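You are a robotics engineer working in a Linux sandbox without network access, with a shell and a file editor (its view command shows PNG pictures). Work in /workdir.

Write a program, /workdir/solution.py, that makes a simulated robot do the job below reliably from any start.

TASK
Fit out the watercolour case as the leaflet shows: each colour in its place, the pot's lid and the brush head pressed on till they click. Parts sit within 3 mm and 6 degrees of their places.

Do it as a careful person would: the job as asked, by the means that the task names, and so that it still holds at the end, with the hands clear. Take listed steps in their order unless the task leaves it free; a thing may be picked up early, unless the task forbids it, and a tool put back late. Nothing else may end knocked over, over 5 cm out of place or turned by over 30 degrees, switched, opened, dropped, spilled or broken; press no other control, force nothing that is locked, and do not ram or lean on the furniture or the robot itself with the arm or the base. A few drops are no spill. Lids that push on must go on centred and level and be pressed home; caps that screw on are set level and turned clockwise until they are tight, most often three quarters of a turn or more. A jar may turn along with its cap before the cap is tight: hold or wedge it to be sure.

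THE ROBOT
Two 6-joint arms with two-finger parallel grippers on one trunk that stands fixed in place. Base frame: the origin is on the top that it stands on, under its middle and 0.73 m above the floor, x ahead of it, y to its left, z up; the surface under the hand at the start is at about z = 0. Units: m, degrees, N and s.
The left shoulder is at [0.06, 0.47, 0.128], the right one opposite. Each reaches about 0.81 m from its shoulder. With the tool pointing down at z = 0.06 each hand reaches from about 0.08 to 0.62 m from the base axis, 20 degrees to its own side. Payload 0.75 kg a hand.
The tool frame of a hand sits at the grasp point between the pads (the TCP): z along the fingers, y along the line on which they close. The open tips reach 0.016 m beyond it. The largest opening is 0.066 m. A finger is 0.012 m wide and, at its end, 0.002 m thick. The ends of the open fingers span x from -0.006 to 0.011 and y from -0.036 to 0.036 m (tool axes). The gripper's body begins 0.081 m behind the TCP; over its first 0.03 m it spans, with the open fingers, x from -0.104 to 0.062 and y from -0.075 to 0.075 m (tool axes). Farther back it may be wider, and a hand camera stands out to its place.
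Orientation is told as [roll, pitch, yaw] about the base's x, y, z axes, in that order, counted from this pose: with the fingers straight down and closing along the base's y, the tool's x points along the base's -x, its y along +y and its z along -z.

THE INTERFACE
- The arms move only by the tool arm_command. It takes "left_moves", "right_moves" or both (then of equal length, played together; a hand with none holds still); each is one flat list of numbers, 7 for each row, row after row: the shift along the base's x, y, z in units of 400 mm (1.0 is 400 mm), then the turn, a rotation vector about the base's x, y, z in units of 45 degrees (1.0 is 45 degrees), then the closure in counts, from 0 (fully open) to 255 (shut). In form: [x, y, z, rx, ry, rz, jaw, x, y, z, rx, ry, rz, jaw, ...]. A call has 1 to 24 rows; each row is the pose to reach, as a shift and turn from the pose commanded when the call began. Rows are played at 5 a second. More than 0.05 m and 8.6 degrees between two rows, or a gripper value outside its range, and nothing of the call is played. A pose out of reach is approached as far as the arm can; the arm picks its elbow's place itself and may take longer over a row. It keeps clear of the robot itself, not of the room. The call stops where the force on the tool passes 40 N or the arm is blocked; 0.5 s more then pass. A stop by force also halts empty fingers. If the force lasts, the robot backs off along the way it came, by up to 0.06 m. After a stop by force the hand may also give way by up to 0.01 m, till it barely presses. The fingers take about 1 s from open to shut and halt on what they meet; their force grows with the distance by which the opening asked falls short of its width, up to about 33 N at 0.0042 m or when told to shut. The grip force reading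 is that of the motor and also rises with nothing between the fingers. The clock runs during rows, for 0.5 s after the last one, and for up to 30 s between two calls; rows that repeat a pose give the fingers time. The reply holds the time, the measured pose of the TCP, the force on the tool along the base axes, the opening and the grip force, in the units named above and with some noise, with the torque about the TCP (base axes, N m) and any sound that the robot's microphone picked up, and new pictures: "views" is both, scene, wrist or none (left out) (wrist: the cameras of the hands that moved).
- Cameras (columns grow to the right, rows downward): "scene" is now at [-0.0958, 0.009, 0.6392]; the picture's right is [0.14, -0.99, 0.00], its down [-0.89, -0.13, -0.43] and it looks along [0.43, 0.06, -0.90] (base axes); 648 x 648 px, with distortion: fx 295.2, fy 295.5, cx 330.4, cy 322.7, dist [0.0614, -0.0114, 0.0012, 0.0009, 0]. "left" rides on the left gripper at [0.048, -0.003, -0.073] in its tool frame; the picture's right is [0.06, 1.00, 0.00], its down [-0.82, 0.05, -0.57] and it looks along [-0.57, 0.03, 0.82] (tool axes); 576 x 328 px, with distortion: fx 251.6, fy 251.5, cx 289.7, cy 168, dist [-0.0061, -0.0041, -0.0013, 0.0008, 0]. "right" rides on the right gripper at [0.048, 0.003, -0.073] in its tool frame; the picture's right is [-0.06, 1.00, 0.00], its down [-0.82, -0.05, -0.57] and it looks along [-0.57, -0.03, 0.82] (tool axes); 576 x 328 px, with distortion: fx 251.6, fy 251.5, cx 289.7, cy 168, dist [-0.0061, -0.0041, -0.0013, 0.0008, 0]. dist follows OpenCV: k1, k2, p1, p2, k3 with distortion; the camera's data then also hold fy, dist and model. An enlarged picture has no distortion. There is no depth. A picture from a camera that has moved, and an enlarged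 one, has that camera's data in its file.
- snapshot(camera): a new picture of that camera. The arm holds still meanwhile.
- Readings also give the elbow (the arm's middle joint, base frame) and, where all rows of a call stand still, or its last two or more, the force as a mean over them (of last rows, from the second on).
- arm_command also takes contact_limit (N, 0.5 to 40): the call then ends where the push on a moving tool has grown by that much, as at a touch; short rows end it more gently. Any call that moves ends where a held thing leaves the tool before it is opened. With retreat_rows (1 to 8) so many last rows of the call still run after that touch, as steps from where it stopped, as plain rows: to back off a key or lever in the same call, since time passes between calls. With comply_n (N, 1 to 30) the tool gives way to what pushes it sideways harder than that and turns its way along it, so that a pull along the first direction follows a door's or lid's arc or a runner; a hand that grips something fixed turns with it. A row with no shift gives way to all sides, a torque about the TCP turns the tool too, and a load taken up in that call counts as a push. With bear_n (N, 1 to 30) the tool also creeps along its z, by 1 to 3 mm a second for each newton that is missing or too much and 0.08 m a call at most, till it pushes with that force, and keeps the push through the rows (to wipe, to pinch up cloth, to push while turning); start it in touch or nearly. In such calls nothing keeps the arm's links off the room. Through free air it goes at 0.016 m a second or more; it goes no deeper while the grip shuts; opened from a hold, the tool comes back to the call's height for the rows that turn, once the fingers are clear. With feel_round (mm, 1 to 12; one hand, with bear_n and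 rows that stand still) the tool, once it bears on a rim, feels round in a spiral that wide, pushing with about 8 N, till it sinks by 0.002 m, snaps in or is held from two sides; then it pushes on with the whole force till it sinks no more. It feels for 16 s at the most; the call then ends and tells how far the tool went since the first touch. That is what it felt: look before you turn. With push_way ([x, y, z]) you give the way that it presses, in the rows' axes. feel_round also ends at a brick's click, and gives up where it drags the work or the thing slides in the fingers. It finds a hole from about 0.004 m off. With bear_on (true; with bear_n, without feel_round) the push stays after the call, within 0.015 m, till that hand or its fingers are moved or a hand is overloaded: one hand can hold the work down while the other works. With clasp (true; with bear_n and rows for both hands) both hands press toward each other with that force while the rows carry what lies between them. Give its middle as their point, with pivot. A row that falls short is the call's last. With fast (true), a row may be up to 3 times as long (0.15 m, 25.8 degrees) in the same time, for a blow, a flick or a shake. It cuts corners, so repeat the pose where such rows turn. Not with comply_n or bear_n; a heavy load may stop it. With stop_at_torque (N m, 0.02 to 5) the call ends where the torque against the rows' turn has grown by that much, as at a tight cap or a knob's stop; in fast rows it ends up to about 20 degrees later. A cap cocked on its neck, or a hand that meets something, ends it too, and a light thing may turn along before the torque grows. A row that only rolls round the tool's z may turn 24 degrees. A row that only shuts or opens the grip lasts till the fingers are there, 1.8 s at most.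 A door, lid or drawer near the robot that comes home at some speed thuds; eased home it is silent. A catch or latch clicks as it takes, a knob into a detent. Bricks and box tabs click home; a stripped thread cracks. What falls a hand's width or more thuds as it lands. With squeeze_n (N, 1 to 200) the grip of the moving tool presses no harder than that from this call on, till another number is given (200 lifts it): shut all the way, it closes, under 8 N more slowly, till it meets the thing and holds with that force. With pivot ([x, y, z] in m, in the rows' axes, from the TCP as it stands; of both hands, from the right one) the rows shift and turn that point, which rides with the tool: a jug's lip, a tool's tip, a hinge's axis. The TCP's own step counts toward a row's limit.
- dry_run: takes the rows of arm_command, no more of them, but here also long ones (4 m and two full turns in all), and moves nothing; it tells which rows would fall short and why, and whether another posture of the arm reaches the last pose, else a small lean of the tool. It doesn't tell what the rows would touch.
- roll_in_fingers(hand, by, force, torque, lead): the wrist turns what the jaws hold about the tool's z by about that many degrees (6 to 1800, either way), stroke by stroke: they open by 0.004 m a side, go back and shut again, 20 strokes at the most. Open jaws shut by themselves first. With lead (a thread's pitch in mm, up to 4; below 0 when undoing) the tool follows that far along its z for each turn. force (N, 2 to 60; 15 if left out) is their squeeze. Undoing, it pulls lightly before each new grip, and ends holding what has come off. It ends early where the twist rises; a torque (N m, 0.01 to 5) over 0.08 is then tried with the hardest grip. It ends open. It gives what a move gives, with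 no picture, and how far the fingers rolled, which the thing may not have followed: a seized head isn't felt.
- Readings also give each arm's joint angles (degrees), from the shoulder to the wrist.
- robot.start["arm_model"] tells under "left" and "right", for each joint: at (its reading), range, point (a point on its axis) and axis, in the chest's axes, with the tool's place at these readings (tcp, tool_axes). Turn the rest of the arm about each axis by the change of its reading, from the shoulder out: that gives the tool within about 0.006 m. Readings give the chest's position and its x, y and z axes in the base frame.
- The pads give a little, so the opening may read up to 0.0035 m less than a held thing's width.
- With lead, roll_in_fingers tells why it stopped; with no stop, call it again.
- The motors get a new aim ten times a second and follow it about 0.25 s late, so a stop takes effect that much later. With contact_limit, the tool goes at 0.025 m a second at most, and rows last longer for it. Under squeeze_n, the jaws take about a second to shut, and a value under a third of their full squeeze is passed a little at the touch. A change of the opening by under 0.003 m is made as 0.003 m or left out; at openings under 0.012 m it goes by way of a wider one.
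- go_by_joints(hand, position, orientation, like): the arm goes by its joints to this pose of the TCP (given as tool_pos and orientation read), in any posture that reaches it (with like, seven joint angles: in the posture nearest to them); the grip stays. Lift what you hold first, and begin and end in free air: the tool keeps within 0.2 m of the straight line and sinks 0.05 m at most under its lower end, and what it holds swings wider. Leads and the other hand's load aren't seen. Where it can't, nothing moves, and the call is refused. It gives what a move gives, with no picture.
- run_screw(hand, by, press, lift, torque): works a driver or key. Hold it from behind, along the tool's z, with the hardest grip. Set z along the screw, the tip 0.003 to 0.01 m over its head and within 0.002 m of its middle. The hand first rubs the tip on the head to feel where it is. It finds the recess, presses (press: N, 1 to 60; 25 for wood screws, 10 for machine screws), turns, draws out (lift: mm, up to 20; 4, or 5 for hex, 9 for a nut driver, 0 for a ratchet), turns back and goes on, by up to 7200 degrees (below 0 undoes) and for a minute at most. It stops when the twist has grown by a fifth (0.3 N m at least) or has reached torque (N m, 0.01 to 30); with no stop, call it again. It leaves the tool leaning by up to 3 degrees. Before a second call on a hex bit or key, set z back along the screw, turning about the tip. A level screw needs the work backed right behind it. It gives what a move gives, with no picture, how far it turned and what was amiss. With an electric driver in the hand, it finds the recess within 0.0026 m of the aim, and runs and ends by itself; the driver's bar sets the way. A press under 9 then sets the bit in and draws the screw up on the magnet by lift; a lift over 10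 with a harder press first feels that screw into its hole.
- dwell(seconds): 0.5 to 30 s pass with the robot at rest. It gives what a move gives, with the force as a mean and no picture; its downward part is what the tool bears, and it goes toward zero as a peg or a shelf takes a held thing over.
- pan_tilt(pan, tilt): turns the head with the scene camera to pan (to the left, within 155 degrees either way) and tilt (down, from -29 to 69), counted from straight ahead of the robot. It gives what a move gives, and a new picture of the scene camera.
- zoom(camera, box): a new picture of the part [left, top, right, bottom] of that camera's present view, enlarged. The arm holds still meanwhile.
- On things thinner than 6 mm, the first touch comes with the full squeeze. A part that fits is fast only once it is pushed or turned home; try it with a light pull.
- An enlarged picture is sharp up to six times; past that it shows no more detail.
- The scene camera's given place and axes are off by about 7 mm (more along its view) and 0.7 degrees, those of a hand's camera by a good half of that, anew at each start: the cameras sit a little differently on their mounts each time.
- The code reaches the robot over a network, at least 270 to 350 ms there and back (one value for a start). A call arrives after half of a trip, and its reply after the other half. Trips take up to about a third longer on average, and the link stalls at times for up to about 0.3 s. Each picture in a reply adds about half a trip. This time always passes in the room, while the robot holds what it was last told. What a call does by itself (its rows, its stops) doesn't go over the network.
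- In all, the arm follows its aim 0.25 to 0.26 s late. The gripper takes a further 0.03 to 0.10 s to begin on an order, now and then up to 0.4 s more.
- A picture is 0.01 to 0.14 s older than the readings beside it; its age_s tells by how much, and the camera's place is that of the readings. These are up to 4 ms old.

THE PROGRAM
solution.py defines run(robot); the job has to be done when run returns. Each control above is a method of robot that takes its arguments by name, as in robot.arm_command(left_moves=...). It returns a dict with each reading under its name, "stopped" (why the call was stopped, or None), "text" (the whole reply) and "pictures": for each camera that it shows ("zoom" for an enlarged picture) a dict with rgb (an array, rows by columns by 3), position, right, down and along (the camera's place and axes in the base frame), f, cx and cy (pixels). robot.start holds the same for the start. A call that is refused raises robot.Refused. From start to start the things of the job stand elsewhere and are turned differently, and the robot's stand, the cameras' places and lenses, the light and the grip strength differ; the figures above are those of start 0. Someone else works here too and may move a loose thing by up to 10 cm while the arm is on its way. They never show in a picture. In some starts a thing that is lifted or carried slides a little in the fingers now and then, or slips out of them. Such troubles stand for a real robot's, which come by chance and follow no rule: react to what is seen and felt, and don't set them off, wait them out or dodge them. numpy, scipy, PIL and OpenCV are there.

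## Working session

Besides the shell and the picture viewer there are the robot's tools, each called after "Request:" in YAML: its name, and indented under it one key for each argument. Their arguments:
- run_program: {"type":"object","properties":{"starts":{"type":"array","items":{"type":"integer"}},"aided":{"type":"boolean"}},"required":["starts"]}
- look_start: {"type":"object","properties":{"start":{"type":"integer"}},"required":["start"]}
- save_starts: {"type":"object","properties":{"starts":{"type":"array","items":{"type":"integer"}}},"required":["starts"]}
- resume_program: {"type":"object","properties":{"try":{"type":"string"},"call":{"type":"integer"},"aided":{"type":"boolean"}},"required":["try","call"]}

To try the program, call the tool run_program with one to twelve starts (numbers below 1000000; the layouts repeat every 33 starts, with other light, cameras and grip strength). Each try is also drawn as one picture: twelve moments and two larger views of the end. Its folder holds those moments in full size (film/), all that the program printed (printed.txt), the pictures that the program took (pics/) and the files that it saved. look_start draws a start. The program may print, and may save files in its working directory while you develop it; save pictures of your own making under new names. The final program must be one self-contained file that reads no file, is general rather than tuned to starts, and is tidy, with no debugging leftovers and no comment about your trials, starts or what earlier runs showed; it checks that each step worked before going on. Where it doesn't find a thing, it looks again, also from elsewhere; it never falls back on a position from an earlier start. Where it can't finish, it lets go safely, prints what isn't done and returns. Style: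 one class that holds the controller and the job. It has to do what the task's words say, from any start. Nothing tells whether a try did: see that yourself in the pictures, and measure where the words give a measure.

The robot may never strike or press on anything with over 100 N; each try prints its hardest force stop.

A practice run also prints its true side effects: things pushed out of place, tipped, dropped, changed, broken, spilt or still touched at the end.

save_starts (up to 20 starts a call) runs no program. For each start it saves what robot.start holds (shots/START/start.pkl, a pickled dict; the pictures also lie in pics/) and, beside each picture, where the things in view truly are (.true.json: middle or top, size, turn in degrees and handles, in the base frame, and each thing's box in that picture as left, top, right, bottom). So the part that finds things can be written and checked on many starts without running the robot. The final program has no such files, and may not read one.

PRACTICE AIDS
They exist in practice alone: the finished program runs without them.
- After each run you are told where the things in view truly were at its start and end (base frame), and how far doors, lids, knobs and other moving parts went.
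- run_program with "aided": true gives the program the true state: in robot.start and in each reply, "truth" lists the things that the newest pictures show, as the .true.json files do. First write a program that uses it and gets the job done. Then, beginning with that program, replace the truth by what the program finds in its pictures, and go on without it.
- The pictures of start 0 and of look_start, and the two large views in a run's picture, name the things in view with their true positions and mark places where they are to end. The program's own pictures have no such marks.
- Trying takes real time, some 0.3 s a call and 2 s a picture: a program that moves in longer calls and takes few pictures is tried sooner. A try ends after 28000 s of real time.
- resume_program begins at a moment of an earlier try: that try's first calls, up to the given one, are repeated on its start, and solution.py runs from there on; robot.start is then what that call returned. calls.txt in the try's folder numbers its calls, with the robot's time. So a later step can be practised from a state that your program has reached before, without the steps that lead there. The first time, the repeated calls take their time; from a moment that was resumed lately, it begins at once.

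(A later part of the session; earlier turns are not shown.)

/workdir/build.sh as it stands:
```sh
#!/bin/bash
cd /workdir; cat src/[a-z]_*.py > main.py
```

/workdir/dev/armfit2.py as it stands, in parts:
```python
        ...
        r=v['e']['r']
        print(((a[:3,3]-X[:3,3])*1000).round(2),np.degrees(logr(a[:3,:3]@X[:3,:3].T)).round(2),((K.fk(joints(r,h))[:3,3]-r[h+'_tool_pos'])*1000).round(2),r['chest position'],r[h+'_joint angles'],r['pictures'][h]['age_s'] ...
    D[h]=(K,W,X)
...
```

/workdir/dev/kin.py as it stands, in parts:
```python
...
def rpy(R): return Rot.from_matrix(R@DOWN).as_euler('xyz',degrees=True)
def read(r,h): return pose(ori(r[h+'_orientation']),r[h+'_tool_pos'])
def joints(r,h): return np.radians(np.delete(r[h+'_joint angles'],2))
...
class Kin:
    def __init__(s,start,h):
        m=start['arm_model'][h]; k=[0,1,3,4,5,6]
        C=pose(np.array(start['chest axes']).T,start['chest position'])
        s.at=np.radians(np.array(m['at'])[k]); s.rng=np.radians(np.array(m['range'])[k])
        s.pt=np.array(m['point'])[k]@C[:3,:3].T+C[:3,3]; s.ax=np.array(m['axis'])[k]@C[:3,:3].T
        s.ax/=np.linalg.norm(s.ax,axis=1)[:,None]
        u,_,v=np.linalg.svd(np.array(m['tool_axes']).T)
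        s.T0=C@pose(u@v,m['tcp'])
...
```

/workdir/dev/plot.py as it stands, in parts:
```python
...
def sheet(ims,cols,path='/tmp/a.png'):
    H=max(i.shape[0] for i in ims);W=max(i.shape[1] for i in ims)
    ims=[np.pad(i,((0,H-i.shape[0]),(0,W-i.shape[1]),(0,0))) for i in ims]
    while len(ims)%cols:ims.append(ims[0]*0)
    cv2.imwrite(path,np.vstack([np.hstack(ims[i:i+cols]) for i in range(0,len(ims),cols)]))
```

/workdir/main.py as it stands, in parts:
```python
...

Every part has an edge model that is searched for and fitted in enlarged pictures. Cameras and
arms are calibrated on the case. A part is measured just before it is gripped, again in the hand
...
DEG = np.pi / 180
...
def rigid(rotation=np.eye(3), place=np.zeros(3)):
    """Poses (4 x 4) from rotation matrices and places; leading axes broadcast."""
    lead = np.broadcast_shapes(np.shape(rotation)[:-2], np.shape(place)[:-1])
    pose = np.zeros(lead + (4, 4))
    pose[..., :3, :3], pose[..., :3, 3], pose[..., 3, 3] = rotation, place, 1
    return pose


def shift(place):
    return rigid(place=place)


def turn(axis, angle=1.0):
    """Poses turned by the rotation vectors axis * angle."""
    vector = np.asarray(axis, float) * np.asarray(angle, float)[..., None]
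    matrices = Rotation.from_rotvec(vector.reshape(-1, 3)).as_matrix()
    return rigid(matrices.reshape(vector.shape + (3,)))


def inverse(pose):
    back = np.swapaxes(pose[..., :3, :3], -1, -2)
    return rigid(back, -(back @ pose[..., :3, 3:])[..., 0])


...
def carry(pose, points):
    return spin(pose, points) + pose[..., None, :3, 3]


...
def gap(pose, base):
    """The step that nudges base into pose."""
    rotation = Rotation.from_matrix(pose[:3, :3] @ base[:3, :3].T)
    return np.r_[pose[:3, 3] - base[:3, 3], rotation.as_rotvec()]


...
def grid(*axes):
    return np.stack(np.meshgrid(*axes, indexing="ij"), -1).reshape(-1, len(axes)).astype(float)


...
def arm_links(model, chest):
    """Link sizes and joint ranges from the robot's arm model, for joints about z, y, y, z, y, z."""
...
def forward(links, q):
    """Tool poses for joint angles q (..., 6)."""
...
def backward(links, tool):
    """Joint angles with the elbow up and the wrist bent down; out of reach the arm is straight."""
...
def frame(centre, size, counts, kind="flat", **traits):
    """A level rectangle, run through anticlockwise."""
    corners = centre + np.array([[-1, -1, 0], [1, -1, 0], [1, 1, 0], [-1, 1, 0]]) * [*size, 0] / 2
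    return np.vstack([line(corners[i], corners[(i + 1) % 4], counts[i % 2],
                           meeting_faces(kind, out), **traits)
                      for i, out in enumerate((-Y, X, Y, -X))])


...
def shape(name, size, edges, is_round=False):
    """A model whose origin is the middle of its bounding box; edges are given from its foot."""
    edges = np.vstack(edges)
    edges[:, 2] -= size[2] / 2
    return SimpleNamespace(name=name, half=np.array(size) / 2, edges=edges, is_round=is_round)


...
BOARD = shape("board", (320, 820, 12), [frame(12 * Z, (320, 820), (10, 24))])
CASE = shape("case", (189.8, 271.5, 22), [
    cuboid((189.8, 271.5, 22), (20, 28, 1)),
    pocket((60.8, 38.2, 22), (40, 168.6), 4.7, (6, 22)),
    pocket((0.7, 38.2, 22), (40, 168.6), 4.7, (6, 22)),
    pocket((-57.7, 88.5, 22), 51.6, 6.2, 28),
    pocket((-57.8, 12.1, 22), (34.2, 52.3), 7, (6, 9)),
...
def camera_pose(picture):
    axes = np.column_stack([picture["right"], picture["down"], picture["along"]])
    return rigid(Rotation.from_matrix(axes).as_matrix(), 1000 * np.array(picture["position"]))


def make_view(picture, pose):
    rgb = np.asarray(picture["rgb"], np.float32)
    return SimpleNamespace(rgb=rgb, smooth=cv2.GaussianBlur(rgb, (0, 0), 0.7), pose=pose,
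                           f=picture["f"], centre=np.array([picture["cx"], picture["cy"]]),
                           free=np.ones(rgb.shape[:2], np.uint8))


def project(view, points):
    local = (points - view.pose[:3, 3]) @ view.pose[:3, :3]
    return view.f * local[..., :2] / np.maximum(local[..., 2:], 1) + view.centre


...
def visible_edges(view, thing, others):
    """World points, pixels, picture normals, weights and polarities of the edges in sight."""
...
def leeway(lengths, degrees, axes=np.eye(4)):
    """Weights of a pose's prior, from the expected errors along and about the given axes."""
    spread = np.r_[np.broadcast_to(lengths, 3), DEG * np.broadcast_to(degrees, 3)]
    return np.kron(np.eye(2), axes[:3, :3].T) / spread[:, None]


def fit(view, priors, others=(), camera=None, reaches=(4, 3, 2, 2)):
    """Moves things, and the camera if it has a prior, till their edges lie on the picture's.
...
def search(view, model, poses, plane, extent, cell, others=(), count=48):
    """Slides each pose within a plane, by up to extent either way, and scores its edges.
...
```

```bash
cd /workdir/src; cat > d_gripper.py <<'E'

# ---------------------------------------------------------------- the gripper

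TIP = 16.0
DOWN = np.diag([-1.0, 1, -1, 1])
FRICTION = DEG * np.array([0.3, 0.55, 0.15, 0.06, 0.06, 0.25])


def finger_corners(opening, depth):
    """Corners of both fingers' cross-sections this far behind the tips, in the tool frame."""
    half, inner = 6 + 0.15 * depth, opening / 2
    outer = inner + 2 + min(0.45 * depth, 28)
    return np.array([[[x, side * y, TIP - depth] for x in (-half, half) for y in (inner, outer)]
                     for side in (1, -1)])

E
cat > e_job.py <<'E'

class Interrupted(Exception):
    """A move was stopped, or a thing was not where or how it was expected."""


class Job:
    """The robot's controller and the job."""

    def __init__(self, robot):
        self.robot = robot
        self.arms = [self.make_arm(name) for name in ("left", "right")]
        self.lenses = dict(robot.start["pictures"])
        self.scene_pose = None
        self.board = self.case = None
        self.things = []

    # ------------------------------------------------------------ moving

    def make_arm(self, name):
        start = self.robot.start
        arm = SimpleNamespace(name=name, jaw=0, sag=np.zeros(6), offsets=np.zeros(6), base=np.eye(4),
                              links=arm_links(start["arm_model"][name], start["chest position"]))
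        self.read(arm, start)
        arm.aim = arm.q
        arm.stated_mount = inverse(forward(arm.links, arm.q)) @ camera_pose(start["pictures"][name])
        arm.mount = arm.stated_mount
        return arm

    def read(self, arm, reply):
        rotation = Rotation.from_euler("xyz", reply[arm.name + "_orientation"], degrees=True)
        pose = rigid(rotation.as_matrix(), 1000 * np.array(reply[arm.name + "_tool_pos"])) @ DOWN
        arm.q = backward(arm.links, pose)
        arm.opening = 1000 * reply[arm.name + "_width"]
        arm.force = np.array(reply.get(arm.name + "_mean force", reply[arm.name + "_contact_force"]))

    def tool(self, arm, q=None):
        """Where the tool truly is, by the calibration, when the joints read q."""
        return arm.base @ forward(arm.links, (arm.q if q is None else q) + arm.offsets)

    def joints(self, arm, tool):
        return backward(arm.links, inverse(arm.base) @ tool) - arm.offsets

    def play(self, arm, aims, **options):
        """Plays these joint aims as rows, in as many calls as needed."""
        for first in range(0, len(aims), 24):
            part = aims[first:first + 24]
            start = forward(arm.links, arm.aim)
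            rows = [[*(gap(pose, start) / np.repeat([400, 45 * DEG], 3)), arm.jaw]
                    for pose in forward(arm.links, part)]
            reply = self.robot.arm_command(**{arm.name + "_moves": np.ravel(rows).tolist()},
                                           views="none", **options)
            self.read(arm, reply)
            arm.aim = part[-1]
            if reply["stopped"]:
                arm.aim, arm.sag = arm.q, np.zeros(6)
                raise Interrupted(reply["stopped"])
        return reply

    def move(self, arm, path, pace=45, **options):
        """Moves through these joint angles at pace mm a row, allowing for sag and friction."""
        path = np.vstack([arm.q, path])
        heading = np.clip((path[-1] - path[-2]) / (0.08 * DEG), -1, 1)
        heading = np.where(np.abs(heading) < 0.4, 0, heading)
        aims = [arm.aim]
        for goal in path[1:] + arm.sag + FRICTION * heading:
            poses = forward(arm.links, np.linspace(aims[-1], goal, 9))
            steps = np.array([gap(a, b) for a, b in zip(poses, poses[1:])]).reshape(8, 2, 3)
            count = int(8 * (np.linalg.norm(steps, axis=2) / [pace, 8 * DEG]).max()) + 1
            aims += list(np.linspace(aims[-1], goal, count + 1)[1:])
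        reply = self.play(arm, np.array(aims[1:] + aims[-1:]), **options)
        lag = arm.aim - arm.q
        arm.sag = np.where(np.abs(heading) == 1, lag - FRICTION * heading,
                           np.clip(arm.sag, lag - FRICTION, lag + FRICTION))
        return reply

    def park(self, arm):
        """Takes the arm out of the scene camera's view, and anchors its commanded pose anew."""
        side = np.sign(arm.links.shoulder[1])
        pose = shift(arm.links.shoulder + [230, 110 * side, 130]) @ turn(Z, 25 * DEG * side) @ DOWN
        self.move(arm, backward(arm.links, pose))
        self.read(arm, self.robot.go_by_joints(hand=arm.name, position=(pose[:3, 3] / 1000).tolist(),
                                               orientation=[0, 0, float(25 * side)]))
        arm.aim = backward(arm.links, pose)
        arm.sag = arm.aim - arm.q

    # ------------------------------------------------------------ looking

    def zoom(self, camera, pose, points):
        """An enlarged picture from the camera, which stands at pose, that takes in these points."""
        lens = self.lenses[camera]
        size = np.array(lens["rgb"].shape[1::-1])
        local = carry(inverse(pose), points)
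        local[:, 2] = np.maximum(local[:, 2], 0.5 * np.abs(local[:, :2]).max(1))
        matrix = np.array([[lens["f"], 0, lens["cx"]], [0, lens["f"], lens["cy"]], [0, 0, 1]])
        pixels = cv2.projectPoints(local, np.zeros(3), np.zeros(3), matrix,
                                   np.array(lens.get("dist", np.zeros(5))))[0][:, 0]
        low, high = np.clip(pixels.min(0), 0, size), np.clip(pixels.max(0), 0, size)
        half = size / 2 * max(((high - low) / size).max(), 1 / 6)
        middle = np.clip((low + high) / 2, half, size - half)
        box = np.r_[middle - half, middle + half].round().astype(int).tolist()
        return self.robot.zoom(camera=camera, box=box)["pictures"]["zoom"]

    def scene_view(self, centre, half):
        corners = centre + grid((-1, 1), (-1, 1), (-1, 1)) * half
        return make_view(self.zoom("scene", self.scene_pose, corners), self.scene_pose)

    def hand_view(self, arm, points):
        picture = self.zoom(arm.name, self.tool(arm) @ arm.mount, points)
        arm.q = backward(arm.links, camera_pose(picture) @ inverse(arm.stated_mount))
        view = make_view(picture, self.tool(arm) @ arm.mount)
        sections = np.hstack([finger_corners(arm.opening, depth) for depth in (0, 70)])
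        for finger in carry(self.tool(arm), sections):
            hull = cv2.convexHull(project(view, finger).round().astype(np.int32))
            cv2.fillConvexPoly(view.free, hull, 0)
        view.free = cv2.erode(view.free, np.ones((9, 9), np.uint8))
        return view

    def find_case(self):
        """Finds the case and its board, and calibrates the scene camera on them."""
        self.scene_pose = camera_pose(self.robot.pan_tilt(pan=8, tilt=58)["pictures"]["scene"])
        middle = np.array([380, 60, 23.0])
        view = self.scene_view(middle, (220, 330, 0))
        poses = shift(middle) @ turn(Z, DEG * np.arange(-30, 31, 2))
        scores, shifts = search(view, CASE, poses, shift(middle), 200, 2.5, count=64)
        best = np.unravel_index(scores.argmax(), scores.shape)
        case = self.case = SimpleNamespace(shape=CASE, pose=shift(shifts[best[1:]]) @ poses[best[0]])
        level = leeway((50, 50, 0.01), (0.01, 0.01, 10))
        for half, lengths, degrees in (((170, 420, 0), 10, 1), ((105, 145, 12), 1, 0.05)):
            view = self.scene_view(case.pose[:3, 3], half)
            fit(view, [(case, level)], camera=leeway(lengths, degrees), reaches=(5, 4, 3, 2))
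            if self.board is None:
                self.board = SimpleNamespace(shape=BOARD, pose=case.pose @ shift((0, 0, -17)))
                fit(view, [(case, level), (self.board, level)], camera=leeway(lengths, degrees),
                    reaches=(5, 4, 3, 2, 2))
            self.scene_pose = view.pose
        self.things = [self.board, case]
        return case.match > 0.5

E
cat > z_run.py <<'E'

def run(robot):
    Job(robot).run()
E
cd ..; ./build.sh; cat > solution.py <<'E'
import sys,pickle
sys.path.insert(0,'/workdir')
from main import *
np.set_printoptions(precision=2,suppress=True,linewidth=170)
class Dev(Job):
    pics=[]
    def zoom(s,camera,pose,points):
        p=super().zoom(camera,pose,points);s.pics.append(dict(camera=camera,pic=p,tag=s.tag,opening={a.name:a.opening for a in s.arms}));return p
def run(robot):
    J=Dev(robot);J.tag='case'
    for a in J.arms:J.park(a)
    print(J.find_case(),J.case.match,J.board.match,J.case.pose[:3,3],gap(J.board.pose,J.case.pose))
    J.tag='tile';c=J.case.pose[:3,3]
    for x in(-135,135):
        for y in(-300,-30,240,430):J.scene_view(np.r_[c[0]+x,c[1]+y,15],(165,165,0))
    for a in J.arms:
        side=np.sign(a.links.shoulder[1])
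        J.tag='finger'
        P=shift([300,c[1]+side*230,190])@turn(Z,-side*40*DEG)@DOWN
        J.move(a,J.joints(a,P))
        for jaw in(0,128,225):
            a.jaw=jaw;J.play(a,np.array([a.aim]*3))
            J.hand_view(a,carry(J.tool(a),np.array([[0,y*(a.opening/2+12),z] for y in(-1,1) for z in(30,-25)])))
        a.jaw=0
        J.park(a)
    pickle.dump(dict(start=robot.start,pics=J.pics,case=J.case.pose,scene=J.scene_pose,board=J.board.pose),open('log.pkl','wb'))
E
python - <<'E'
import pickle
for i in range(12):
    s=pickle.load(open(f'/workdir/shots/{i}/start.pkl','rb'));print(s['left_tool_pos'],s['left_orientation'],s['right_tool_pos'],s['right_orientation'])
E
```

```text
[0.3549, 0.3816, 0.2974] [0.4, 1.0, -0.1] [0.3948, -0.469, 0.2022] [-0.1, 1.1, 0.5]
[0.3217, 0.2677, 0.2639] [0.7, 0.9, -0.2] [0.2865, -0.0087, 0.226] [-1.2, 0.6, 0.6]
[0.2773, 0.3144, 0.3485] [0.6, 0.8, -0.1] [0.2866, -0.0118, 0.226] [-1.3, 0.6, 0.7]
[0.39, 0.2913, 0.2522] [0.5, 1.0, -0.1] [0.3434, -0.0765, 0.2504] [-1.1, 0.9, 0.5]
[0.3357, 0.1083, 0.2268] [1.0, 0.9, -0.4] [0.3294, -0.1245, 0.2273] [-1.0, 0.8, 0.3]
[0.3367, 0.388, 0.3017] [0.4, 0.9, -0.1] [0.2877, -0.0021, 0.2257] [-1.1, 0.7, 0.5]
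[0.2949, 0.297, 0.3265] [0.6, 1.0, 0.0] [0.287, -0.0196, 0.2258] [-1.2, 0.7, 0.5]
[0.3596, 0.3281, 0.2993] [0.5, 1.0, -0.1] [0.2869, -0.0199, 0.2257] [-1.2, 0.7, 0.4]
[0.2704, 0.3206, 0.3261] [0.6, 0.7, 0.0] [0.287, -0.0041, 0.2256] [-1.2, 0.7, 0.5]
[0.2755, 0.3155, 0.3151] [0.5, 0.9, 0.0] [0.395, -0.4701, 0.2023] [0.0, 1.1, -0.3]
[0.2902, 0.302, 0.2986] [0.5, 0.8, -0.1] [0.3947, -0.469, 0.2021] [-0.1, 1.1, 0.0]
[0.3165, 0.2741, 0.2769] [0.6, 1.0, -0.2] [0.3947, -0.4696, 0.2021] [-0.2, 1.1, -0.2]
```

Request:
run_program:
  starts: [1]
  aided: true

```text
start 1: the program ran to its end; ended at 44 s after 34 calls; force stops 0; side effects: none; picture: runs/011_start1/film.png
truly, at the start (base frame, m): pan carrier middle [0.471, -0.199, 0.018], turned 82.0 degrees; pan carrier middle [0.405, -0.183, 0.018], turned -90.0 degrees; yellow paint pan middle [0.34, 0.5, 0.015], turned -145.0 degrees; orange paint pan middle [0.205, 0.328, 0.019], turned 159.0 degrees; red paint pan middle [0.539, 0.415, 0.007], turned 172.0 degrees; pink paint pan middle [0.242, 0.513, 0.007], turned 30.0 degrees; purple paint pan middle [0.389, 0.467, 0.019], turned 173.0 degrees; blue paint pan middle [0.389, 0.349, 0.019], turned -96.0 degrees; teal paint pan middle [0.221, 0.396, 0.019], turned 170.0 degrees; green paint pan middle [0.291, 0.453, 0.019], turned 76.0 degrees; beige paint pan middle [0.324, 0.26, 0.019], turned 42.0 degrees; brown paint pan middle [0.435, 0.471, 0.019], turned 10.0 degrees; grey paint pan middle [0.49, 0.406, 0.019], turned 25.0 degrees; black paint pan middle [0.163, 0.222, 0.007], turned 93.0 degrees; mixing dish middle [0.32, -0.135, 0.021], turned -169.0 degrees; blotting block middle [0.206, 0.141, 0.023], turned -31.0 degrees
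truly, at the end (base frame, m): pan carrier middle [0.471, -0.199, 0.018], turned 82.0 degrees; pan carrier middle [0.405, -0.183, 0.018], turned -90.0 degrees; yellow paint pan middle [0.34, 0.5, 0.015], turned -145.0 degrees; orange paint pan middle [0.205, 0.328, 0.019], turned 159.0 degrees; red paint pan middle [0.539, 0.415, 0.007], turned 172.0 degrees; pink paint pan middle [0.242, 0.513, 0.007], turned 30.0 degrees; purple paint pan middle [0.389, 0.467, 0.019], turned 173.0 degrees; blue paint pan middle [0.389, 0.349, 0.019], turned -96.0 degrees; teal paint pan middle [0.221, 0.396, 0.019], turned 170.0 degrees; green paint pan middle [0.291, 0.453, 0.019], turned 76.0 degrees; beige paint pan middle [0.324, 0.26, 0.019], turned 42.0 degrees; brown paint pan middle [0.435, 0.471, 0.019], turned 10.0 degrees; grey paint pan middle [0.49, 0.406, 0.019], turned 25.0 degrees; black paint pan middle [0.163, 0.222, 0.007], turned 93.0 degrees; mixing dish middle [0.32, -0.135, 0.021], turned -169.0 degrees; blotting block middle [0.206, 0.141, 0.023], turned -31.0 degrees
True 0.8676514633765968 0.8588104639373756 [365.93  74.76  23.  ] [  0.39  -0.49 -17.     0.     0.    -0.  ]
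```

Request:
run_program:
  starts: [33,2,3,4,5,6,7,8,9,10,11]
  aided: true

```text
start 33: the program ran to its end; ended at 44 s after 34 calls; force stops 0; side effects: none; picture: runs/012_start33/film.png
truly, at the start (base frame, m): pan carrier middle [0.512, -0.074, 0.018], turned -91.0 degrees; pan carrier middle [0.185, -0.22, 0.013], turned -91.0 degrees; yellow paint pan middle [0.213, 0.203, 0.019], turned 167.0 degrees; orange paint pan middle [0.177, 0.283, 0.007], turned 138.0 degrees; red paint pan middle [0.3, 0.349, 0.019], turned -47.0 degrees; pink paint pan middle [0.394, 0.52, 0.007], turned -74.0 degrees; purple paint pan middle [0.209, 0.091, 0.019], turned 162.0 degrees; blue paint pan middle [0.259, 0.456, 0.019], turned -21.0 degrees; teal paint pan middle [0.226, 0.272, 0.019], turned 163.0 degrees; green paint pan middle [0.545, 0.379, 0.007], turned 55.0 degrees; beige paint pan middle [0.32, 0.455, 0.019], turned 7.0 degrees; brown paint pan middle [0.464, 0.502, 0.014], turned -58.0 degrees; grey paint pan middle [0.539, 0.423, 0.01], turned 154.0 degrees; black paint pan middle [0.388, 0.455, 0.019], turned 28.0 degrees; mixing dish middle [0.372, -0.171, 0.021], turned 10.0 degrees; blotting block middle [0.28, -0.168, 0.023], turned 167.0 degrees
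truly, at the end (base frame, m): pan carrier middle [0.512, -0.074, 0.018], turned -91.0 degrees; pan carrier middle [0.185, -0.22, 0.013], turned -91.0 degrees; yellow paint pan middle [0.213, 0.203, 0.019], turned 167.0 degrees; orange paint pan middle [0.177, 0.283, 0.007], turned 138.0 degrees; red paint pan middle [0.3, 0.349, 0.019], turned -47.0 degrees; pink paint pan middle [0.394, 0.52, 0.007], turned -74.0 degrees; purple paint pan middle [0.209, 0.091, 0.019], turned 162.0 degrees; blue paint pan middle [0.259, 0.456, 0.019], turned -21.0 degrees; teal paint pan middle [0.226, 0.272, 0.019], turned 163.0 degrees; green paint pan middle [0.545, 0.379, 0.007], turned 55.0 degrees; beige paint pan middle [0.32, 0.455, 0.019], turned 7.0 degrees; brown paint pan middle [0.464, 0.502, 0.014], turned -58.0 degrees; grey paint pan middle [0.539, 0.423, 0.01], turned 154.0 degrees; black paint pan middle [0.388, 0.455, 0.019], turned 28.0 degrees; mixing dish middle [0.372, -0.171, 0.021], turned 10.0 degrees; blotting block middle [0.28, -0.168, 0.023], turned 167.0 degrees
True 0.869436757966928 0.7942017696427571 [347.23  83.1   23.  ] [  0.73  -0.33 -17.     0.     0.     0.  ]

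start 2: the program ran to its end; ended at 44 s after 34 calls; force stops 0; side effects: none; picture: runs/012_start2/film.png
truly, at the start (base frame, m): pan carrier middle [0.522, -0.249, 0.018], turned 26.0 degrees; pan carrier middle [0.391, -0.242, 0.018], turned -98.0 degrees; yellow paint pan middle [0.457, 0.3, 0.019], turned -40.0 degrees; orange paint pan middle [0.525, 0.485, 0.017], turned -108.0 degrees; red paint pan middle [0.356, 0.498, 0.015], turned -180.0 degrees; pink paint pan middle [0.187, 0.346, 0.013], turned 114.0 degrees; purple paint pan middle [0.372, 0.285, 0.019], turned -78.0 degrees; blue paint pan middle [0.34, 0.438, 0.019], turned 152.0 degrees; teal paint pan middle [0.242, 0.514, 0.007], turned 128.0 degrees; green paint pan middle [0.418, 0.362, 0.019], turned -16.0 degrees; beige paint pan middle [0.209, 0.085, 0.019], turned 9.0 degrees; brown paint pan middle [0.202, 0.206, 0.019], turned 28.0 degrees; grey paint pan middle [0.159, 0.264, 0.007], turned -117.0 degrees; black paint pan middle [0.393, 0.546, 0.007], turned -142.0 degrees; mixing dish middle [0.32, -0.104, 0.021], turned -147.0 degrees; blotting block middle [0.175, -0.162, 0.017], turned -167.0 degrees
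truly, at the end (base frame, m): pan carrier middle [0.522, -0.249, 0.018], turned 26.0 degrees; pan carrier middle [0.391, -0.242, 0.018], turned -98.0 degrees; yellow paint pan middle [0.457, 0.3, 0.019], turned -40.0 degrees; orange paint pan middle [0.525, 0.485, 0.017], turned -108.0 degrees; red paint pan middle [0.356, 0.498, 0.015], turned -180.0 degrees; pink paint pan middle [0.187, 0.346, 0.013], turned 114.0 degrees; purple paint pan middle [0.372, 0.285, 0.019], turned -78.0 degrees; blue paint pan middle [0.34, 0.438, 0.019], turned 152.0 degrees; teal paint pan middle [0.242, 0.514, 0.007], turned 128.0 degrees; green paint pan middle [0.418, 0.362, 0.019], turned -16.0 degrees; beige paint pan middle [0.209, 0.085, 0.019], turned 9.0 degrees; brown paint pan middle [0.202, 0.206, 0.019], turned 28.0 degrees; grey paint pan middle [0.159, 0.264, 0.007], turned -117.0 degrees; black paint pan middle [0.393, 0.546, 0.007], turned -142.0 degrees; mixing dish middle [0.32, -0.104, 0.021], turned -147.0 degrees; blotting block middle [0.175, -0.162, 0.017], turned -167.0 degrees
True 0.8656734247800649 0.7808481357771734 [362.77  85.89  23.  ] [  0.69  -0.34 -17.     0.     0.    -0.  ]

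start 3: the program ran to its end; ended at 43 s after 34 calls; force stops 0; side effects: none; picture: runs/012_start3/film.png
truly, at the start (base frame, m): pan carrier middle [0.531, -0.268, 0.017], turned -27.0 degrees; pan carrier middle [0.405, -0.233, 0.018], turned -90.0 degrees; yellow paint pan middle [0.504, 0.097, 0.019], turned 173.0 degrees; orange paint pan middle [0.336, 0.353, 0.019], turned 82.0 degrees; red paint pan middle [0.204, 0.212, 0.019], turned -15.0 degrees; pink paint pan middle [0.261, 0.308, 0.019], turned -131.0 degrees; purple paint pan middle [0.22, 0.261, 0.019], turned -113.0 degrees; blue paint pan middle [0.544, 0.35, 0.007], turned -2.0 degrees; teal paint pan middle [0.219, 0.441, 0.019], turned -10.0 degrees; green paint pan middle [0.164, 0.338, 0.007], turned -161.0 degrees; beige paint pan middle [0.487, 0.201, 0.019], turned 95.0 degrees; brown paint pan middle [0.547, 0.274, 0.007], turned -96.0 degrees; grey paint pan middle [0.363, 0.212, 0.019], turned -133.0 degrees; black paint pan middle [0.27, 0.228, 0.019], turned 176.0 degrees; mixing dish middle [0.211, -0.002, 0.021], turned 158.0 degrees; blotting block middle [0.18, -0.285, 0.017], turned -74.0 degrees
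truly, at the end (base frame, m): pan carrier middle [0.531, -0.268, 0.017], turned -27.0 degrees; pan carrier middle [0.405, -0.233, 0.018], turned -90.0 degrees; yellow paint pan middle [0.504, 0.097, 0.019], turned 173.0 degrees; orange paint pan middle [0.336, 0.353, 0.019], turned 82.0 degrees; red paint pan middle [0.204, 0.212, 0.019], turned -15.0 degrees; pink paint pan middle [0.261, 0.308, 0.019], turned -131.0 degrees; purple paint pan middle [0.22, 0.261, 0.019], turned -113.0 degrees; blue paint pan middle [0.544, 0.35, 0.007], turned -2.0 degrees; teal paint pan middle [0.219, 0.441, 0.019], turned -10.0 degrees; green paint pan middle [0.164, 0.338, 0.007], turned -161.0 degrees; beige paint pan middle [0.487, 0.201, 0.019], turned 95.0 degrees; brown paint pan middle [0.547, 0.274, 0.007], turned -96.0 degrees; grey paint pan middle [0.363, 0.212, 0.019], turned -133.0 degrees; black paint pan middle [0.27, 0.228, 0.019], turned 176.0 degrees; mixing dish middle [0.211, -0.002, 0.021], turned 158.0 degrees; blotting block middle [0.18, -0.285, 0.017], turned -74.0 degrees
True 0.8701207776923553 0.803045455766155 [358.74  31.52  23.  ] [  0.49  -0.22 -17.     0.     0.    -0.  ]

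start 4: the program ran to its end; ended at 45 s after 34 calls; force stops 0; side effects: none; picture: runs/012_start4/film.png
truly, at the start (base frame, m): pan carrier middle [0.543, -0.291, 0.015], turned 59.0 degrees; pan carrier middle [0.405, -0.233, 0.018], turned -90.0 degrees; yellow paint pan middle [0.176, 0.021, 0.007], turned 174.0 degrees; orange paint pan middle [0.506, 0.459, 0.012], turned -35.0 degrees; red paint pan middle [0.481, 0.139, 0.019], turned -85.0 degrees; pink paint pan middle [0.188, 0.265, 0.014], turned 75.0 degrees; purple paint pan middle [0.413, 0.478, 0.007], turned 114.0 degrees; blue paint pan middle [0.267, 0.313, 0.019], turned -164.0 degrees; teal paint pan middle [0.216, 0.149, 0.019], turned -60.0 degrees; green paint pan middle [0.541, 0.335, 0.007], turned -145.0 degrees; beige paint pan middle [0.484, 0.054, 0.019], turned 98.0 degrees; brown paint pan middle [0.379, 0.422, 0.019], turned -1.0 degrees; grey paint pan middle [0.505, 0.185, 0.019], turned -49.0 degrees; black paint pan middle [0.465, 0.288, 0.019], turned 58.0 degrees; mixing dish middle [0.205, -0.073, 0.021], turned -20.0 degrees; blotting block middle [0.239, -0.214, 0.023], turned 135.0 degrees
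truly, at the end (base frame, m): pan carrier middle [0.543, -0.291, 0.015], turned 59.0 degrees; pan carrier middle [0.405, -0.233, 0.018], turned -90.0 degrees; yellow paint pan middle [0.176, 0.021, 0.007], turned 174.0 degrees; orange paint pan middle [0.506, 0.459, 0.012], turned -35.0 degrees; red paint pan middle [0.481, 0.139, 0.019], turned -85.0 degrees; pink paint pan middle [0.188, 0.265, 0.014], turned 75.0 degrees; purple paint pan middle [0.413, 0.478, 0.007], turned 114.0 degrees; blue paint pan middle [0.267, 0.313, 0.019], turned -164.0 degrees; teal paint pan middle [0.216, 0.149, 0.019], turned -60.0 degrees; green paint pan middle [0.541, 0.335, 0.007], turned -145.0 degrees; beige paint pan middle [0.484, 0.054, 0.019], turned 98.0 degrees; brown paint pan middle [0.379, 0.422, 0.019], turned -1.0 degrees; grey paint pan middle [0.505, 0.185, 0.019], turned -49.0 degrees; black paint pan middle [0.465, 0.288, 0.019], turned 58.0 degrees; mixing dish middle [0.205, -0.073, 0.021], turned -20.0 degrees; blotting block middle [0.239, -0.214, 0.023], turned 135.0 degrees
True 0.8633234818924121 0.8464303663151378 [362.5   31.68  23.  ] [  0.65  -0.23 -17.     0.     0.    -0.  ]

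start 5: the program ran to its end; ended at 46 s after 34 calls; force stops 0; side effects: none; picture: runs/012_start5/film.png
truly, at the start (base frame, m): pan carrier middle [0.475, -0.133, 0.018], turned -90.0 degrees; pan carrier middle [0.405, -0.133, 0.018], turned -90.0 degrees; yellow paint pan middle [0.321, 0.549, 0.015], turned 42.0 degrees; orange paint pan middle [0.179, 0.524, 0.007], turned 116.0 degrees; red paint pan middle [0.535, 0.302, 0.016], turned 98.0 degrees; pink paint pan middle [0.26, 0.396, 0.019], turned -31.0 degrees; purple paint pan middle [0.426, 0.558, 0.012], turned -162.0 degrees; blue paint pan middle [0.514, 0.562, 0.01], turned 134.0 degrees; teal paint pan middle [0.514, 0.48, 0.019], turned -79.0 degrees; green paint pan middle [0.429, 0.337, 0.019], turned -18.0 degrees; beige paint pan middle [0.161, 0.289, 0.007], turned -109.0 degrees; brown paint pan middle [0.16, 0.203, 0.007], turned -55.0 degrees; grey paint pan middle [0.418, 0.472, 0.019], turned 96.0 degrees; black paint pan middle [0.313, 0.46, 0.019], turned -9.0 degrees; mixing dish middle [0.156, -0.065, 0.009], turned -51.0 degrees; blotting block middle [0.327, -0.121, 0.023], turned -157.0 degrees
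truly, at the end (base frame, m): pan carrier middle [0.475, -0.133, 0.018], turned -90.0 degrees; pan carrier middle [0.405, -0.133, 0.018], turned -90.0 degrees; yellow paint pan middle [0.321, 0.549, 0.015], turned 42.0 degrees; orange paint pan middle [0.179, 0.524, 0.007], turned 116.0 degrees; red paint pan middle [0.535, 0.302, 0.016], turned 98.0 degrees; pink paint pan middle [0.26, 0.396, 0.019], turned -31.0 degrees; purple paint pan middle [0.426, 0.558, 0.012], turned -162.0 degrees; blue paint pan middle [0.514, 0.562, 0.01], turned 134.0 degrees; teal paint pan middle [0.514, 0.48, 0.019], turned -79.0 degrees; green paint pan middle [0.429, 0.337, 0.019], turned -18.0 degrees; beige paint pan middle [0.161, 0.289, 0.007], turned -109.0 degrees; brown paint pan middle [0.16, 0.203, 0.007], turned -55.0 degrees; grey paint pan middle [0.418, 0.472, 0.019], turned 96.0 degrees; black paint pan middle [0.313, 0.46, 0.019], turned -9.0 degrees; mixing dish middle [0.156, -0.065, 0.009], turned -51.0 degrees; blotting block middle [0.327, -0.121, 0.023], turned -157.0 degrees
True 0.8841839593324494 0.8535596355965545 [349.96 134.05  23.  ] [  0.55  -0.93 -17.     0.     0.     0.  ]

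start 6: the program ran to its end; ended at 47 s after 34 calls; force stops 0; side effects: none; picture: runs/012_start6/film.png
truly, at the start (base frame, m): pan carrier middle [0.521, -0.241, 0.018], turned 120.0 degrees; pan carrier middle [0.405, -0.183, 0.018], turned -90.0 degrees; yellow paint pan middle [0.399, 0.521, 0.007], turned -18.0 degrees; orange paint pan middle [0.443, 0.505, 0.013], turned 22.0 degrees; red paint pan middle [0.201, 0.079, 0.019], turned -19.0 degrees; pink paint pan middle [0.548, 0.426, 0.007], turned -84.0 degrees; purple paint pan middle [0.228, 0.018, 0.019], turned 102.0 degrees; blue paint pan middle [0.54, 0.47, 0.007], turned -76.0 degrees; teal paint pan middle [0.248, 0.408, 0.019], turned 117.0 degrees; green paint pan middle [0.179, 0.304, 0.007], turned 77.0 degrees; beige paint pan middle [0.265, 0.51, 0.007], turned 67.0 degrees; brown paint pan middle [0.442, 0.243, 0.019], turned 89.0 degrees; grey paint pan middle [0.323, 0.468, 0.019], turned 77.0 degrees; black paint pan middle [0.501, 0.085, 0.019], turned 1.0 degrees; mixing dish middle [0.255, -0.188, 0.021], turned -121.0 degrees; blotting block middle [0.206, 0.15, 0.023], turned 167.0 degrees
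truly, at the end (base frame, m): pan carrier middle [0.521, -0.241, 0.018], turned 120.0 degrees; pan carrier middle [0.405, -0.183, 0.018], turned -90.0 degrees; yellow paint pan middle [0.399, 0.521, 0.007], turned -18.0 degrees; orange paint pan middle [0.443, 0.505, 0.013], turned 22.0 degrees; red paint pan middle [0.201, 0.079, 0.019], turned -19.0 degrees; pink paint pan middle [0.548, 0.426, 0.007], turned -84.0 degrees; purple paint pan middle [0.228, 0.018, 0.019], turned 102.0 degrees; blue paint pan middle [0.54, 0.47, 0.007], turned -76.0 degrees; teal paint pan middle [0.248, 0.408, 0.019], turned 117.0 degrees; green paint pan middle [0.179, 0.304, 0.007], turned 77.0 degrees; beige paint pan middle [0.265, 0.51, 0.007], turned 67.0 degrees; brown paint pan middle [0.442, 0.243, 0.019], turned 89.0 degrees; grey paint pan middle [0.323, 0.468, 0.019], turned 77.0 degrees; black paint pan middle [0.501, 0.085, 0.019], turned 1.0 degrees; mixing dish middle [0.255, -0.188, 0.021], turned -121.0 degrees; blotting block middle [0.206, 0.15, 0.023], turned 167.0 degrees
True 0.8765705131692231 0.8424716427930306 [356.13  98.11  23.  ] [  0.24  -0.27 -17.     0.     0.     0.  ]

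start 7: the program ran to its end; ended at 46 s after 34 calls; force stops 0; side effects: none; picture: runs/012_start7/film.png
truly, at the start (base frame, m): pan carrier middle [0.543, -0.255, 0.015], turned -169.0 degrees; pan carrier middle [0.405, -0.183, 0.018], turned -90.0 degrees; yellow paint pan middle [0.366, 0.464, 0.019], turned -154.0 degrees; orange paint pan middle [0.42, 0.362, 0.019], turned -136.0 degrees; red paint pan middle [0.219, 0.417, 0.019], turned 17.0 degrees; pink paint pan middle [0.47, 0.44, 0.019], turned -89.0 degrees; purple paint pan middle [0.479, 0.537, 0.007], turned 77.0 degrees; blue paint pan middle [0.519, 0.484, 0.019], turned -5.0 degrees; teal paint pan middle [0.553, 0.374, 0.007], turned -145.0 degrees; green paint pan middle [0.266, 0.489, 0.019], turned -111.0 degrees; beige paint pan middle [0.416, 0.526, 0.007], turned -138.0 degrees; brown paint pan middle [0.193, 0.168, 0.015], turned -135.0 degrees; grey paint pan middle [0.364, 0.342, 0.019], turned -93.0 degrees; black paint pan middle [0.499, 0.215, 0.019], turned -54.0 degrees; mixing dish middle [0.5, -0.072, 0.021], turned 89.0 degrees; blotting block middle [0.181, 0.104, 0.018], turned 141.0 degrees
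truly, at the end (base frame, m): pan carrier middle [0.543, -0.255, 0.015], turned -169.0 degrees; pan carrier middle [0.405, -0.183, 0.018], turned -90.0 degrees; yellow paint pan middle [0.366, 0.464, 0.019], turned -154.0 degrees; orange paint pan middle [0.42, 0.362, 0.019], turned -136.0 degrees; red paint pan middle [0.219, 0.417, 0.019], turned 17.0 degrees; pink paint pan middle [0.47, 0.44, 0.019], turned -89.0 degrees; purple paint pan middle [0.479, 0.537, 0.007], turned 77.0 degrees; blue paint pan middle [0.519, 0.484, 0.019], turned -5.0 degrees; teal paint pan middle [0.553, 0.374, 0.007], turned -145.0 degrees; green paint pan middle [0.266, 0.489, 0.019], turned -111.0 degrees; beige paint pan middle [0.416, 0.526, 0.007], turned -138.0 degrees; brown paint pan middle [0.193, 0.168, 0.015], turned -135.0 degrees; grey paint pan middle [0.364, 0.342, 0.019], turned -93.0 degrees; black paint pan middle [0.499, 0.215, 0.019], turned -54.0 degrees; mixing dish middle [0.5, -0.072, 0.021], turned 89.0 degrees; blotting block middle [0.181, 0.104, 0.018], turned 141.0 degrees
True 0.8915457710330413 0.8272533659386925 [361.49  82.45  23.  ] [  0.42  -0.41 -17.     0.     0.    -0.  ]

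start 8: the program ran to its end; ended at 47 s after 34 calls; force stops 0; side effects: none; picture: runs/012_start8/film.png
truly, at the start (base frame, m): pan carrier middle [0.569, -0.148, 0.014], turned 25.0 degrees; pan carrier middle [0.405, -0.133, 0.018], turned -90.0 degrees; yellow paint pan middle [0.38, 0.384, 0.019], turned -112.0 degrees; orange paint pan middle [0.509, 0.197, 0.019], turned 163.0 degrees; red paint pan middle [0.445, 0.376, 0.019], turned -97.0 degrees; pink paint pan middle [0.201, 0.268, 0.019], turned 75.0 degrees; purple paint pan middle [0.158, 0.012, 0.007], turned 158.0 degrees; blue paint pan middle [0.431, 0.58, 0.007], turned 150.0 degrees; teal paint pan middle [0.231, 0.414, 0.019], turned 40.0 degrees; green paint pan middle [0.28, 0.573, 0.007], turned -88.0 degrees; beige paint pan middle [0.217, 0.459, 0.019], turned 107.0 degrees; brown paint pan middle [0.457, 0.455, 0.019], turned -51.0 degrees; grey paint pan middle [0.545, 0.488, 0.007], turned 89.0 degrees; black paint pan middle [0.492, 0.384, 0.019], turned 29.0 degrees; mixing dish middle [0.336, -0.172, 0.021], turned 127.0 degrees; blotting block middle [0.185, 0.143, 0.019], turned 153.0 degrees
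truly, at the end (base frame, m): pan carrier middle [0.569, -0.148, 0.014], turned 25.0 degrees; pan carrier middle [0.405, -0.133, 0.018], turned -90.0 degrees; yellow paint pan middle [0.38, 0.384, 0.019], turned -112.0 degrees; orange paint pan middle [0.509, 0.197, 0.019], turned 163.0 degrees; red paint pan middle [0.445, 0.376, 0.019], turned -97.0 degrees; pink paint pan middle [0.201, 0.268, 0.019], turned 75.0 degrees; purple paint pan middle [0.158, 0.012, 0.007], turned 158.0 degrees; blue paint pan middle [0.431, 0.58, 0.007], turned 150.0 degrees; teal paint pan middle [0.231, 0.414, 0.019], turned 40.0 degrees; green paint pan middle [0.28, 0.573, 0.007], turned -88.0 degrees; beige paint pan middle [0.217, 0.459, 0.019], turned 107.0 degrees; brown paint pan middle [0.457, 0.455, 0.019], turned -51.0 degrees; grey paint pan middle [0.545, 0.488, 0.007], turned 89.0 degrees; black paint pan middle [0.492, 0.384, 0.019], turned 29.0 degrees; mixing dish middle [0.336, -0.172, 0.021], turned 127.0 degrees; blotting block middle [0.185, 0.143, 0.019], turned 153.0 degrees
True 0.8697673539396493 0.8278385889782591 [360.52 124.39  23.  ] [  0.57  -0.54 -17.     0.     0.    -0.  ]

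start 9: the program ran to its end; ended at 42 s after 34 calls; force stops 0; side effects: none; picture: runs/012_start9/film.png
truly, at the start (base frame, m): pan carrier middle [0.61, -0.215, 0.006], turned -89.0 degrees; pan carrier middle [0.4, -0.133, 0.018], turned -17.0 degrees; yellow paint pan middle [0.503, 0.208, 0.019], turned 135.0 degrees; orange paint pan middle [0.377, 0.499, 0.015], turned 49.0 degrees; red paint pan middle [0.16, 0.317, 0.007], turned 11.0 degrees; pink paint pan middle [0.415, 0.401, 0.019], turned 54.0 degrees; purple paint pan middle [0.215, 0.514, 0.007], turned -20.0 degrees; blue paint pan middle [0.226, 0.444, 0.019], turned 47.0 degrees; teal paint pan middle [0.442, 0.334, 0.019], turned -130.0 degrees; green paint pan middle [0.438, 0.245, 0.019], turned 179.0 degrees; beige paint pan middle [0.493, 0.373, 0.019], turned -170.0 degrees; brown paint pan middle [0.518, 0.489, 0.019], turned -85.0 degrees; grey paint pan middle [0.25, 0.348, 0.019], turned 42.0 degrees; black paint pan middle [0.296, 0.509, 0.01], turned 111.0 degrees; mixing dish middle [0.168, -0.088, 0.009], turned 161.0 degrees; blotting block middle [0.201, 0.089, 0.023], turned -119.0 degrees
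truly, at the end (base frame, m): pan carrier middle [0.61, -0.215, 0.006], turned -89.0 degrees; pan carrier middle [0.4, -0.133, 0.018], turned -17.0 degrees; yellow paint pan middle [0.503, 0.208, 0.019], turned 135.0 degrees; orange paint pan middle [0.377, 0.499, 0.015], turned 49.0 degrees; red paint pan middle [0.16, 0.317, 0.007], turned 11.0 degrees; pink paint pan middle [0.415, 0.401, 0.019], turned 54.0 degrees; purple paint pan middle [0.215, 0.514, 0.007], turned -20.0 degrees; blue paint pan middle [0.226, 0.444, 0.019], turned 47.0 degrees; teal paint pan middle [0.442, 0.334, 0.019], turned -130.0 degrees; green paint pan middle [0.438, 0.245, 0.019], turned 179.0 degrees; beige paint pan middle [0.493, 0.373, 0.019], turned -170.0 degrees; brown paint pan middle [0.518, 0.489, 0.019], turned -85.0 degrees; grey paint pan middle [0.25, 0.348, 0.019], turned 42.0 degrees; black paint pan middle [0.296, 0.509, 0.01], turned 111.0 degrees; mixing dish middle [0.168, -0.088, 0.009], turned 161.0 degrees; blotting block middle [0.201, 0.089, 0.023], turned -119.0 degrees
True 0.8841372938352794 0.8868505979714181 [361.35  77.64  23.  ] [  0.36  -0.3  -17.     0.     0.    -0.  ]

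start 10: the program ran to its end; ended at 45 s after 34 calls; force stops 0; side effects: none; picture: runs/012_start10/film.png
truly, at the start (base frame, m): pan carrier middle [0.475, -0.133, 0.018], turned -90.0 degrees; pan carrier middle [0.405, -0.133, 0.018], turned -90.0 degrees; yellow paint pan middle [0.211, 0.081, 0.019], turned 3.0 degrees; orange paint pan middle [0.365, 0.443, 0.019], turned -17.0 degrees; red paint pan middle [0.171, 0.319, 0.007], turned 36.0 degrees; pink paint pan middle [0.323, 0.501, 0.019], turned 44.0 degrees; purple paint pan middle [0.421, 0.499, 0.019], turned 11.0 degrees; blue paint pan middle [0.483, 0.242, 0.019], turned -7.0 degrees; teal paint pan middle [0.495, 0.371, 0.019], turned 174.0 degrees; green paint pan middle [0.226, 0.343, 0.019], turned 172.0 degrees; beige paint pan middle [0.518, 0.008, 0.019], turned 126.0 degrees; brown paint pan middle [0.397, 0.594, 0.007], turned -107.0 degrees; grey paint pan middle [0.415, 0.447, 0.019], turned -63.0 degrees; black paint pan middle [0.174, 0.4, 0.007], turned 103.0 degrees; mixing dish middle [0.566, -0.163, 0.009], turned -97.0 degrees; blotting block middle [0.166, 0.137, 0.011], turned -157.0 degrees
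truly, at the end (base frame, m): pan carrier middle [0.475, -0.133, 0.018], turned -90.0 degrees; pan carrier middle [0.405, -0.133, 0.018], turned -90.0 degrees; yellow paint pan middle [0.211, 0.081, 0.019], turned 3.0 degrees; orange paint pan middle [0.365, 0.443, 0.019], turned -17.0 degrees; red paint pan middle [0.171, 0.319, 0.007], turned 36.0 degrees; pink paint pan middle [0.323, 0.501, 0.019], turned 44.0 degrees; purple paint pan middle [0.421, 0.499, 0.019], turned 11.0 degrees; blue paint pan middle [0.483, 0.242, 0.019], turned -7.0 degrees; teal paint pan middle [0.495, 0.371, 0.019], turned 174.0 degrees; green paint pan middle [0.226, 0.343, 0.019], turned 172.0 degrees; beige paint pan middle [0.518, 0.008, 0.019], turned 126.0 degrees; brown paint pan middle [0.397, 0.594, 0.007], turned -107.0 degrees; grey paint pan middle [0.415, 0.447, 0.019], turned -63.0 degrees; black paint pan middle [0.174, 0.4, 0.007], turned 103.0 degrees; mixing dish middle [0.566, -0.163, 0.009], turned -97.0 degrees; blotting block middle [0.166, 0.137, 0.011], turned -157.0 degrees
True 0.885952201559232 0.8787894513590061 [357.08 136.83  23.  ] [  0.49  -0.77 -17.     0.     0.     0.  ]

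start 11: the program ran to its end; ended at 43 s after 34 calls; force stops 0; side effects: none; picture: runs/012_start11/film.png
truly, at the start (base frame, m): pan carrier middle [0.475, -0.183, 0.018], turned -90.0 degrees; pan carrier middle [0.405, -0.183, 0.018], turned -90.0 degrees; yellow paint pan middle [0.28, 0.478, 0.019], turned -115.0 degrees; orange paint pan middle [0.24, 0.418, 0.019], turned 42.0 degrees; red paint pan middle [0.184, 0.39, 0.007], turned 177.0 degrees; pink paint pan middle [0.433, 0.338, 0.019], turned 47.0 degrees; purple paint pan middle [0.16, 0.044, 0.007], turned 156.0 degrees; blue paint pan middle [0.281, 0.316, 0.019], turned 143.0 degrees; teal paint pan middle [0.165, 0.171, 0.007], turned 105.0 degrees; green paint pan middle [0.541, 0.457, 0.007], turned -129.0 degrees; beige paint pan middle [0.516, 0.292, 0.019], turned -36.0 degrees; brown paint pan middle [0.451, 0.27, 0.019], turned 43.0 degrees; grey paint pan middle [0.479, 0.513, 0.007], turned -45.0 degrees; black paint pan middle [0.231, 0.509, 0.007], turned -103.0 degrees; mixing dish middle [0.162, -0.134, 0.009], turned 179.0 degrees; blotting block middle [0.495, 0.013, 0.023], turned -169.0 degrees
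truly, at the end (base frame, m): pan carrier middle [0.475, -0.183, 0.018], turned -90.0 degrees; pan carrier middle [0.405, -0.183, 0.018], turned -90.0 degrees; yellow paint pan middle [0.28, 0.478, 0.019], turned -115.0 degrees; orange paint pan middle [0.24, 0.418, 0.019], turned 42.0 degrees; red paint pan middle [0.184, 0.39, 0.007], turned 177.0 degrees; pink paint pan middle [0.433, 0.338, 0.019], turned 47.0 degrees; purple paint pan middle [0.16, 0.044, 0.007], turned 156.0 degrees; blue paint pan middle [0.281, 0.316, 0.019], turned 143.0 degrees; teal paint pan middle [0.165, 0.171, 0.007], turned 105.0 degrees; green paint pan middle [0.541, 0.457, 0.007], turned -129.0 degrees; beige paint pan middle [0.516, 0.292, 0.019], turned -36.0 degrees; brown paint pan middle [0.451, 0.27, 0.019], turned 43.0 degrees; grey paint pan middle [0.479, 0.513, 0.007], turned -45.0 degrees; black paint pan middle [0.231, 0.509, 0.007], turned -103.0 degrees; mixing dish middle [0.162, -0.134, 0.009], turned 179.0 degrees; blotting block middle [0.495, 0.013, 0.023], turned -169.0 degrees
True 0.8780351290972023 0.8611293803370509 [362.2   75.42  23.  ] [  0.36  -0.53 -17.     0.     0.     0.  ]
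```

```bash
cd /workdir; cat > dev/data.py <<'E'
import sys,pickle,glob
sys.path.insert(0,'/workdir');sys.path.insert(0,'/workdir/dev')
from main import *
from plot import *
np.set_printoptions(precision=2,suppress=True,linewidth=170)
def survey_logs():
    out={}
    for f in ['/workdir/runs/011_start1/log.pkl']+glob.glob('/workdir/runs/012_start*/log.pkl'):
        out[int(f.split('start')[1].split('/')[0])]=f
    return dict(sorted(out.items()))
def load(i): return pickle.load(open(survey_logs()[i],'rb'))
def bgr(a): return np.ascontiguousarray(np.clip(a,0,255).astype(np.uint8)[...,::-1])
def ortho(views,z=12,res=1.2,box=(60,700,-450,680)):
    Xs,Ys=np.meshgrid(np.arange(box[1],box[0],-res),np.arange(box[3],box[2],-res),indexing='ij');out=np.zeros(Xs.shape+(3,),np.float32);best=np.full(Xs.shape,1e9)
    for v in views:
        uv=project(v,np.stack([Xs,Ys,Xs*0+z],-1)).astype(np.float32);d=np.abs(uv-324).max(-1);k=(d<best)&(d<322)
        out[k]=cv2.remap(v.rgb,uv,None,cv2.INTER_LINEAR)[k];best[k]=d[k]
    return out
def overlay(v,things,others=(),sc=1,im=None,col=(0,255,0)):
    if im is None: im=cv2.resize(bgr(v.rgb),None,fx=sc,fy=sc,interpolation=cv2.INTER_CUBIC)
    for t in things:
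        e=visible_edges(v,t,others)
        for p,w in zip(e.pixels,e.weights):
            if w>0.25:cv2.circle(im,tuple(int(x) for x in np.round(((p+.5)*sc-.5)*16)),10,col,-1,cv2.LINE_AA,4)
    return im
E
python - <<'E'
import sys;sys.path.insert(0,'dev')
from data import *
ims=[]
for i in survey_logs():
    d=load(i);V=[make_view(p['pic'],d['scene']) for p in d['pics'] if p['tag']=='tile']
    ims.append(bgr(ortho(V,res=1.7)))
sheet(ims,3)
print([v.f for v in V])
E
```

```text
[1088.5, 1182.4, 1028.9, 937.7, 1356.1, 1443.2, 1316.0, 1211.3]
```

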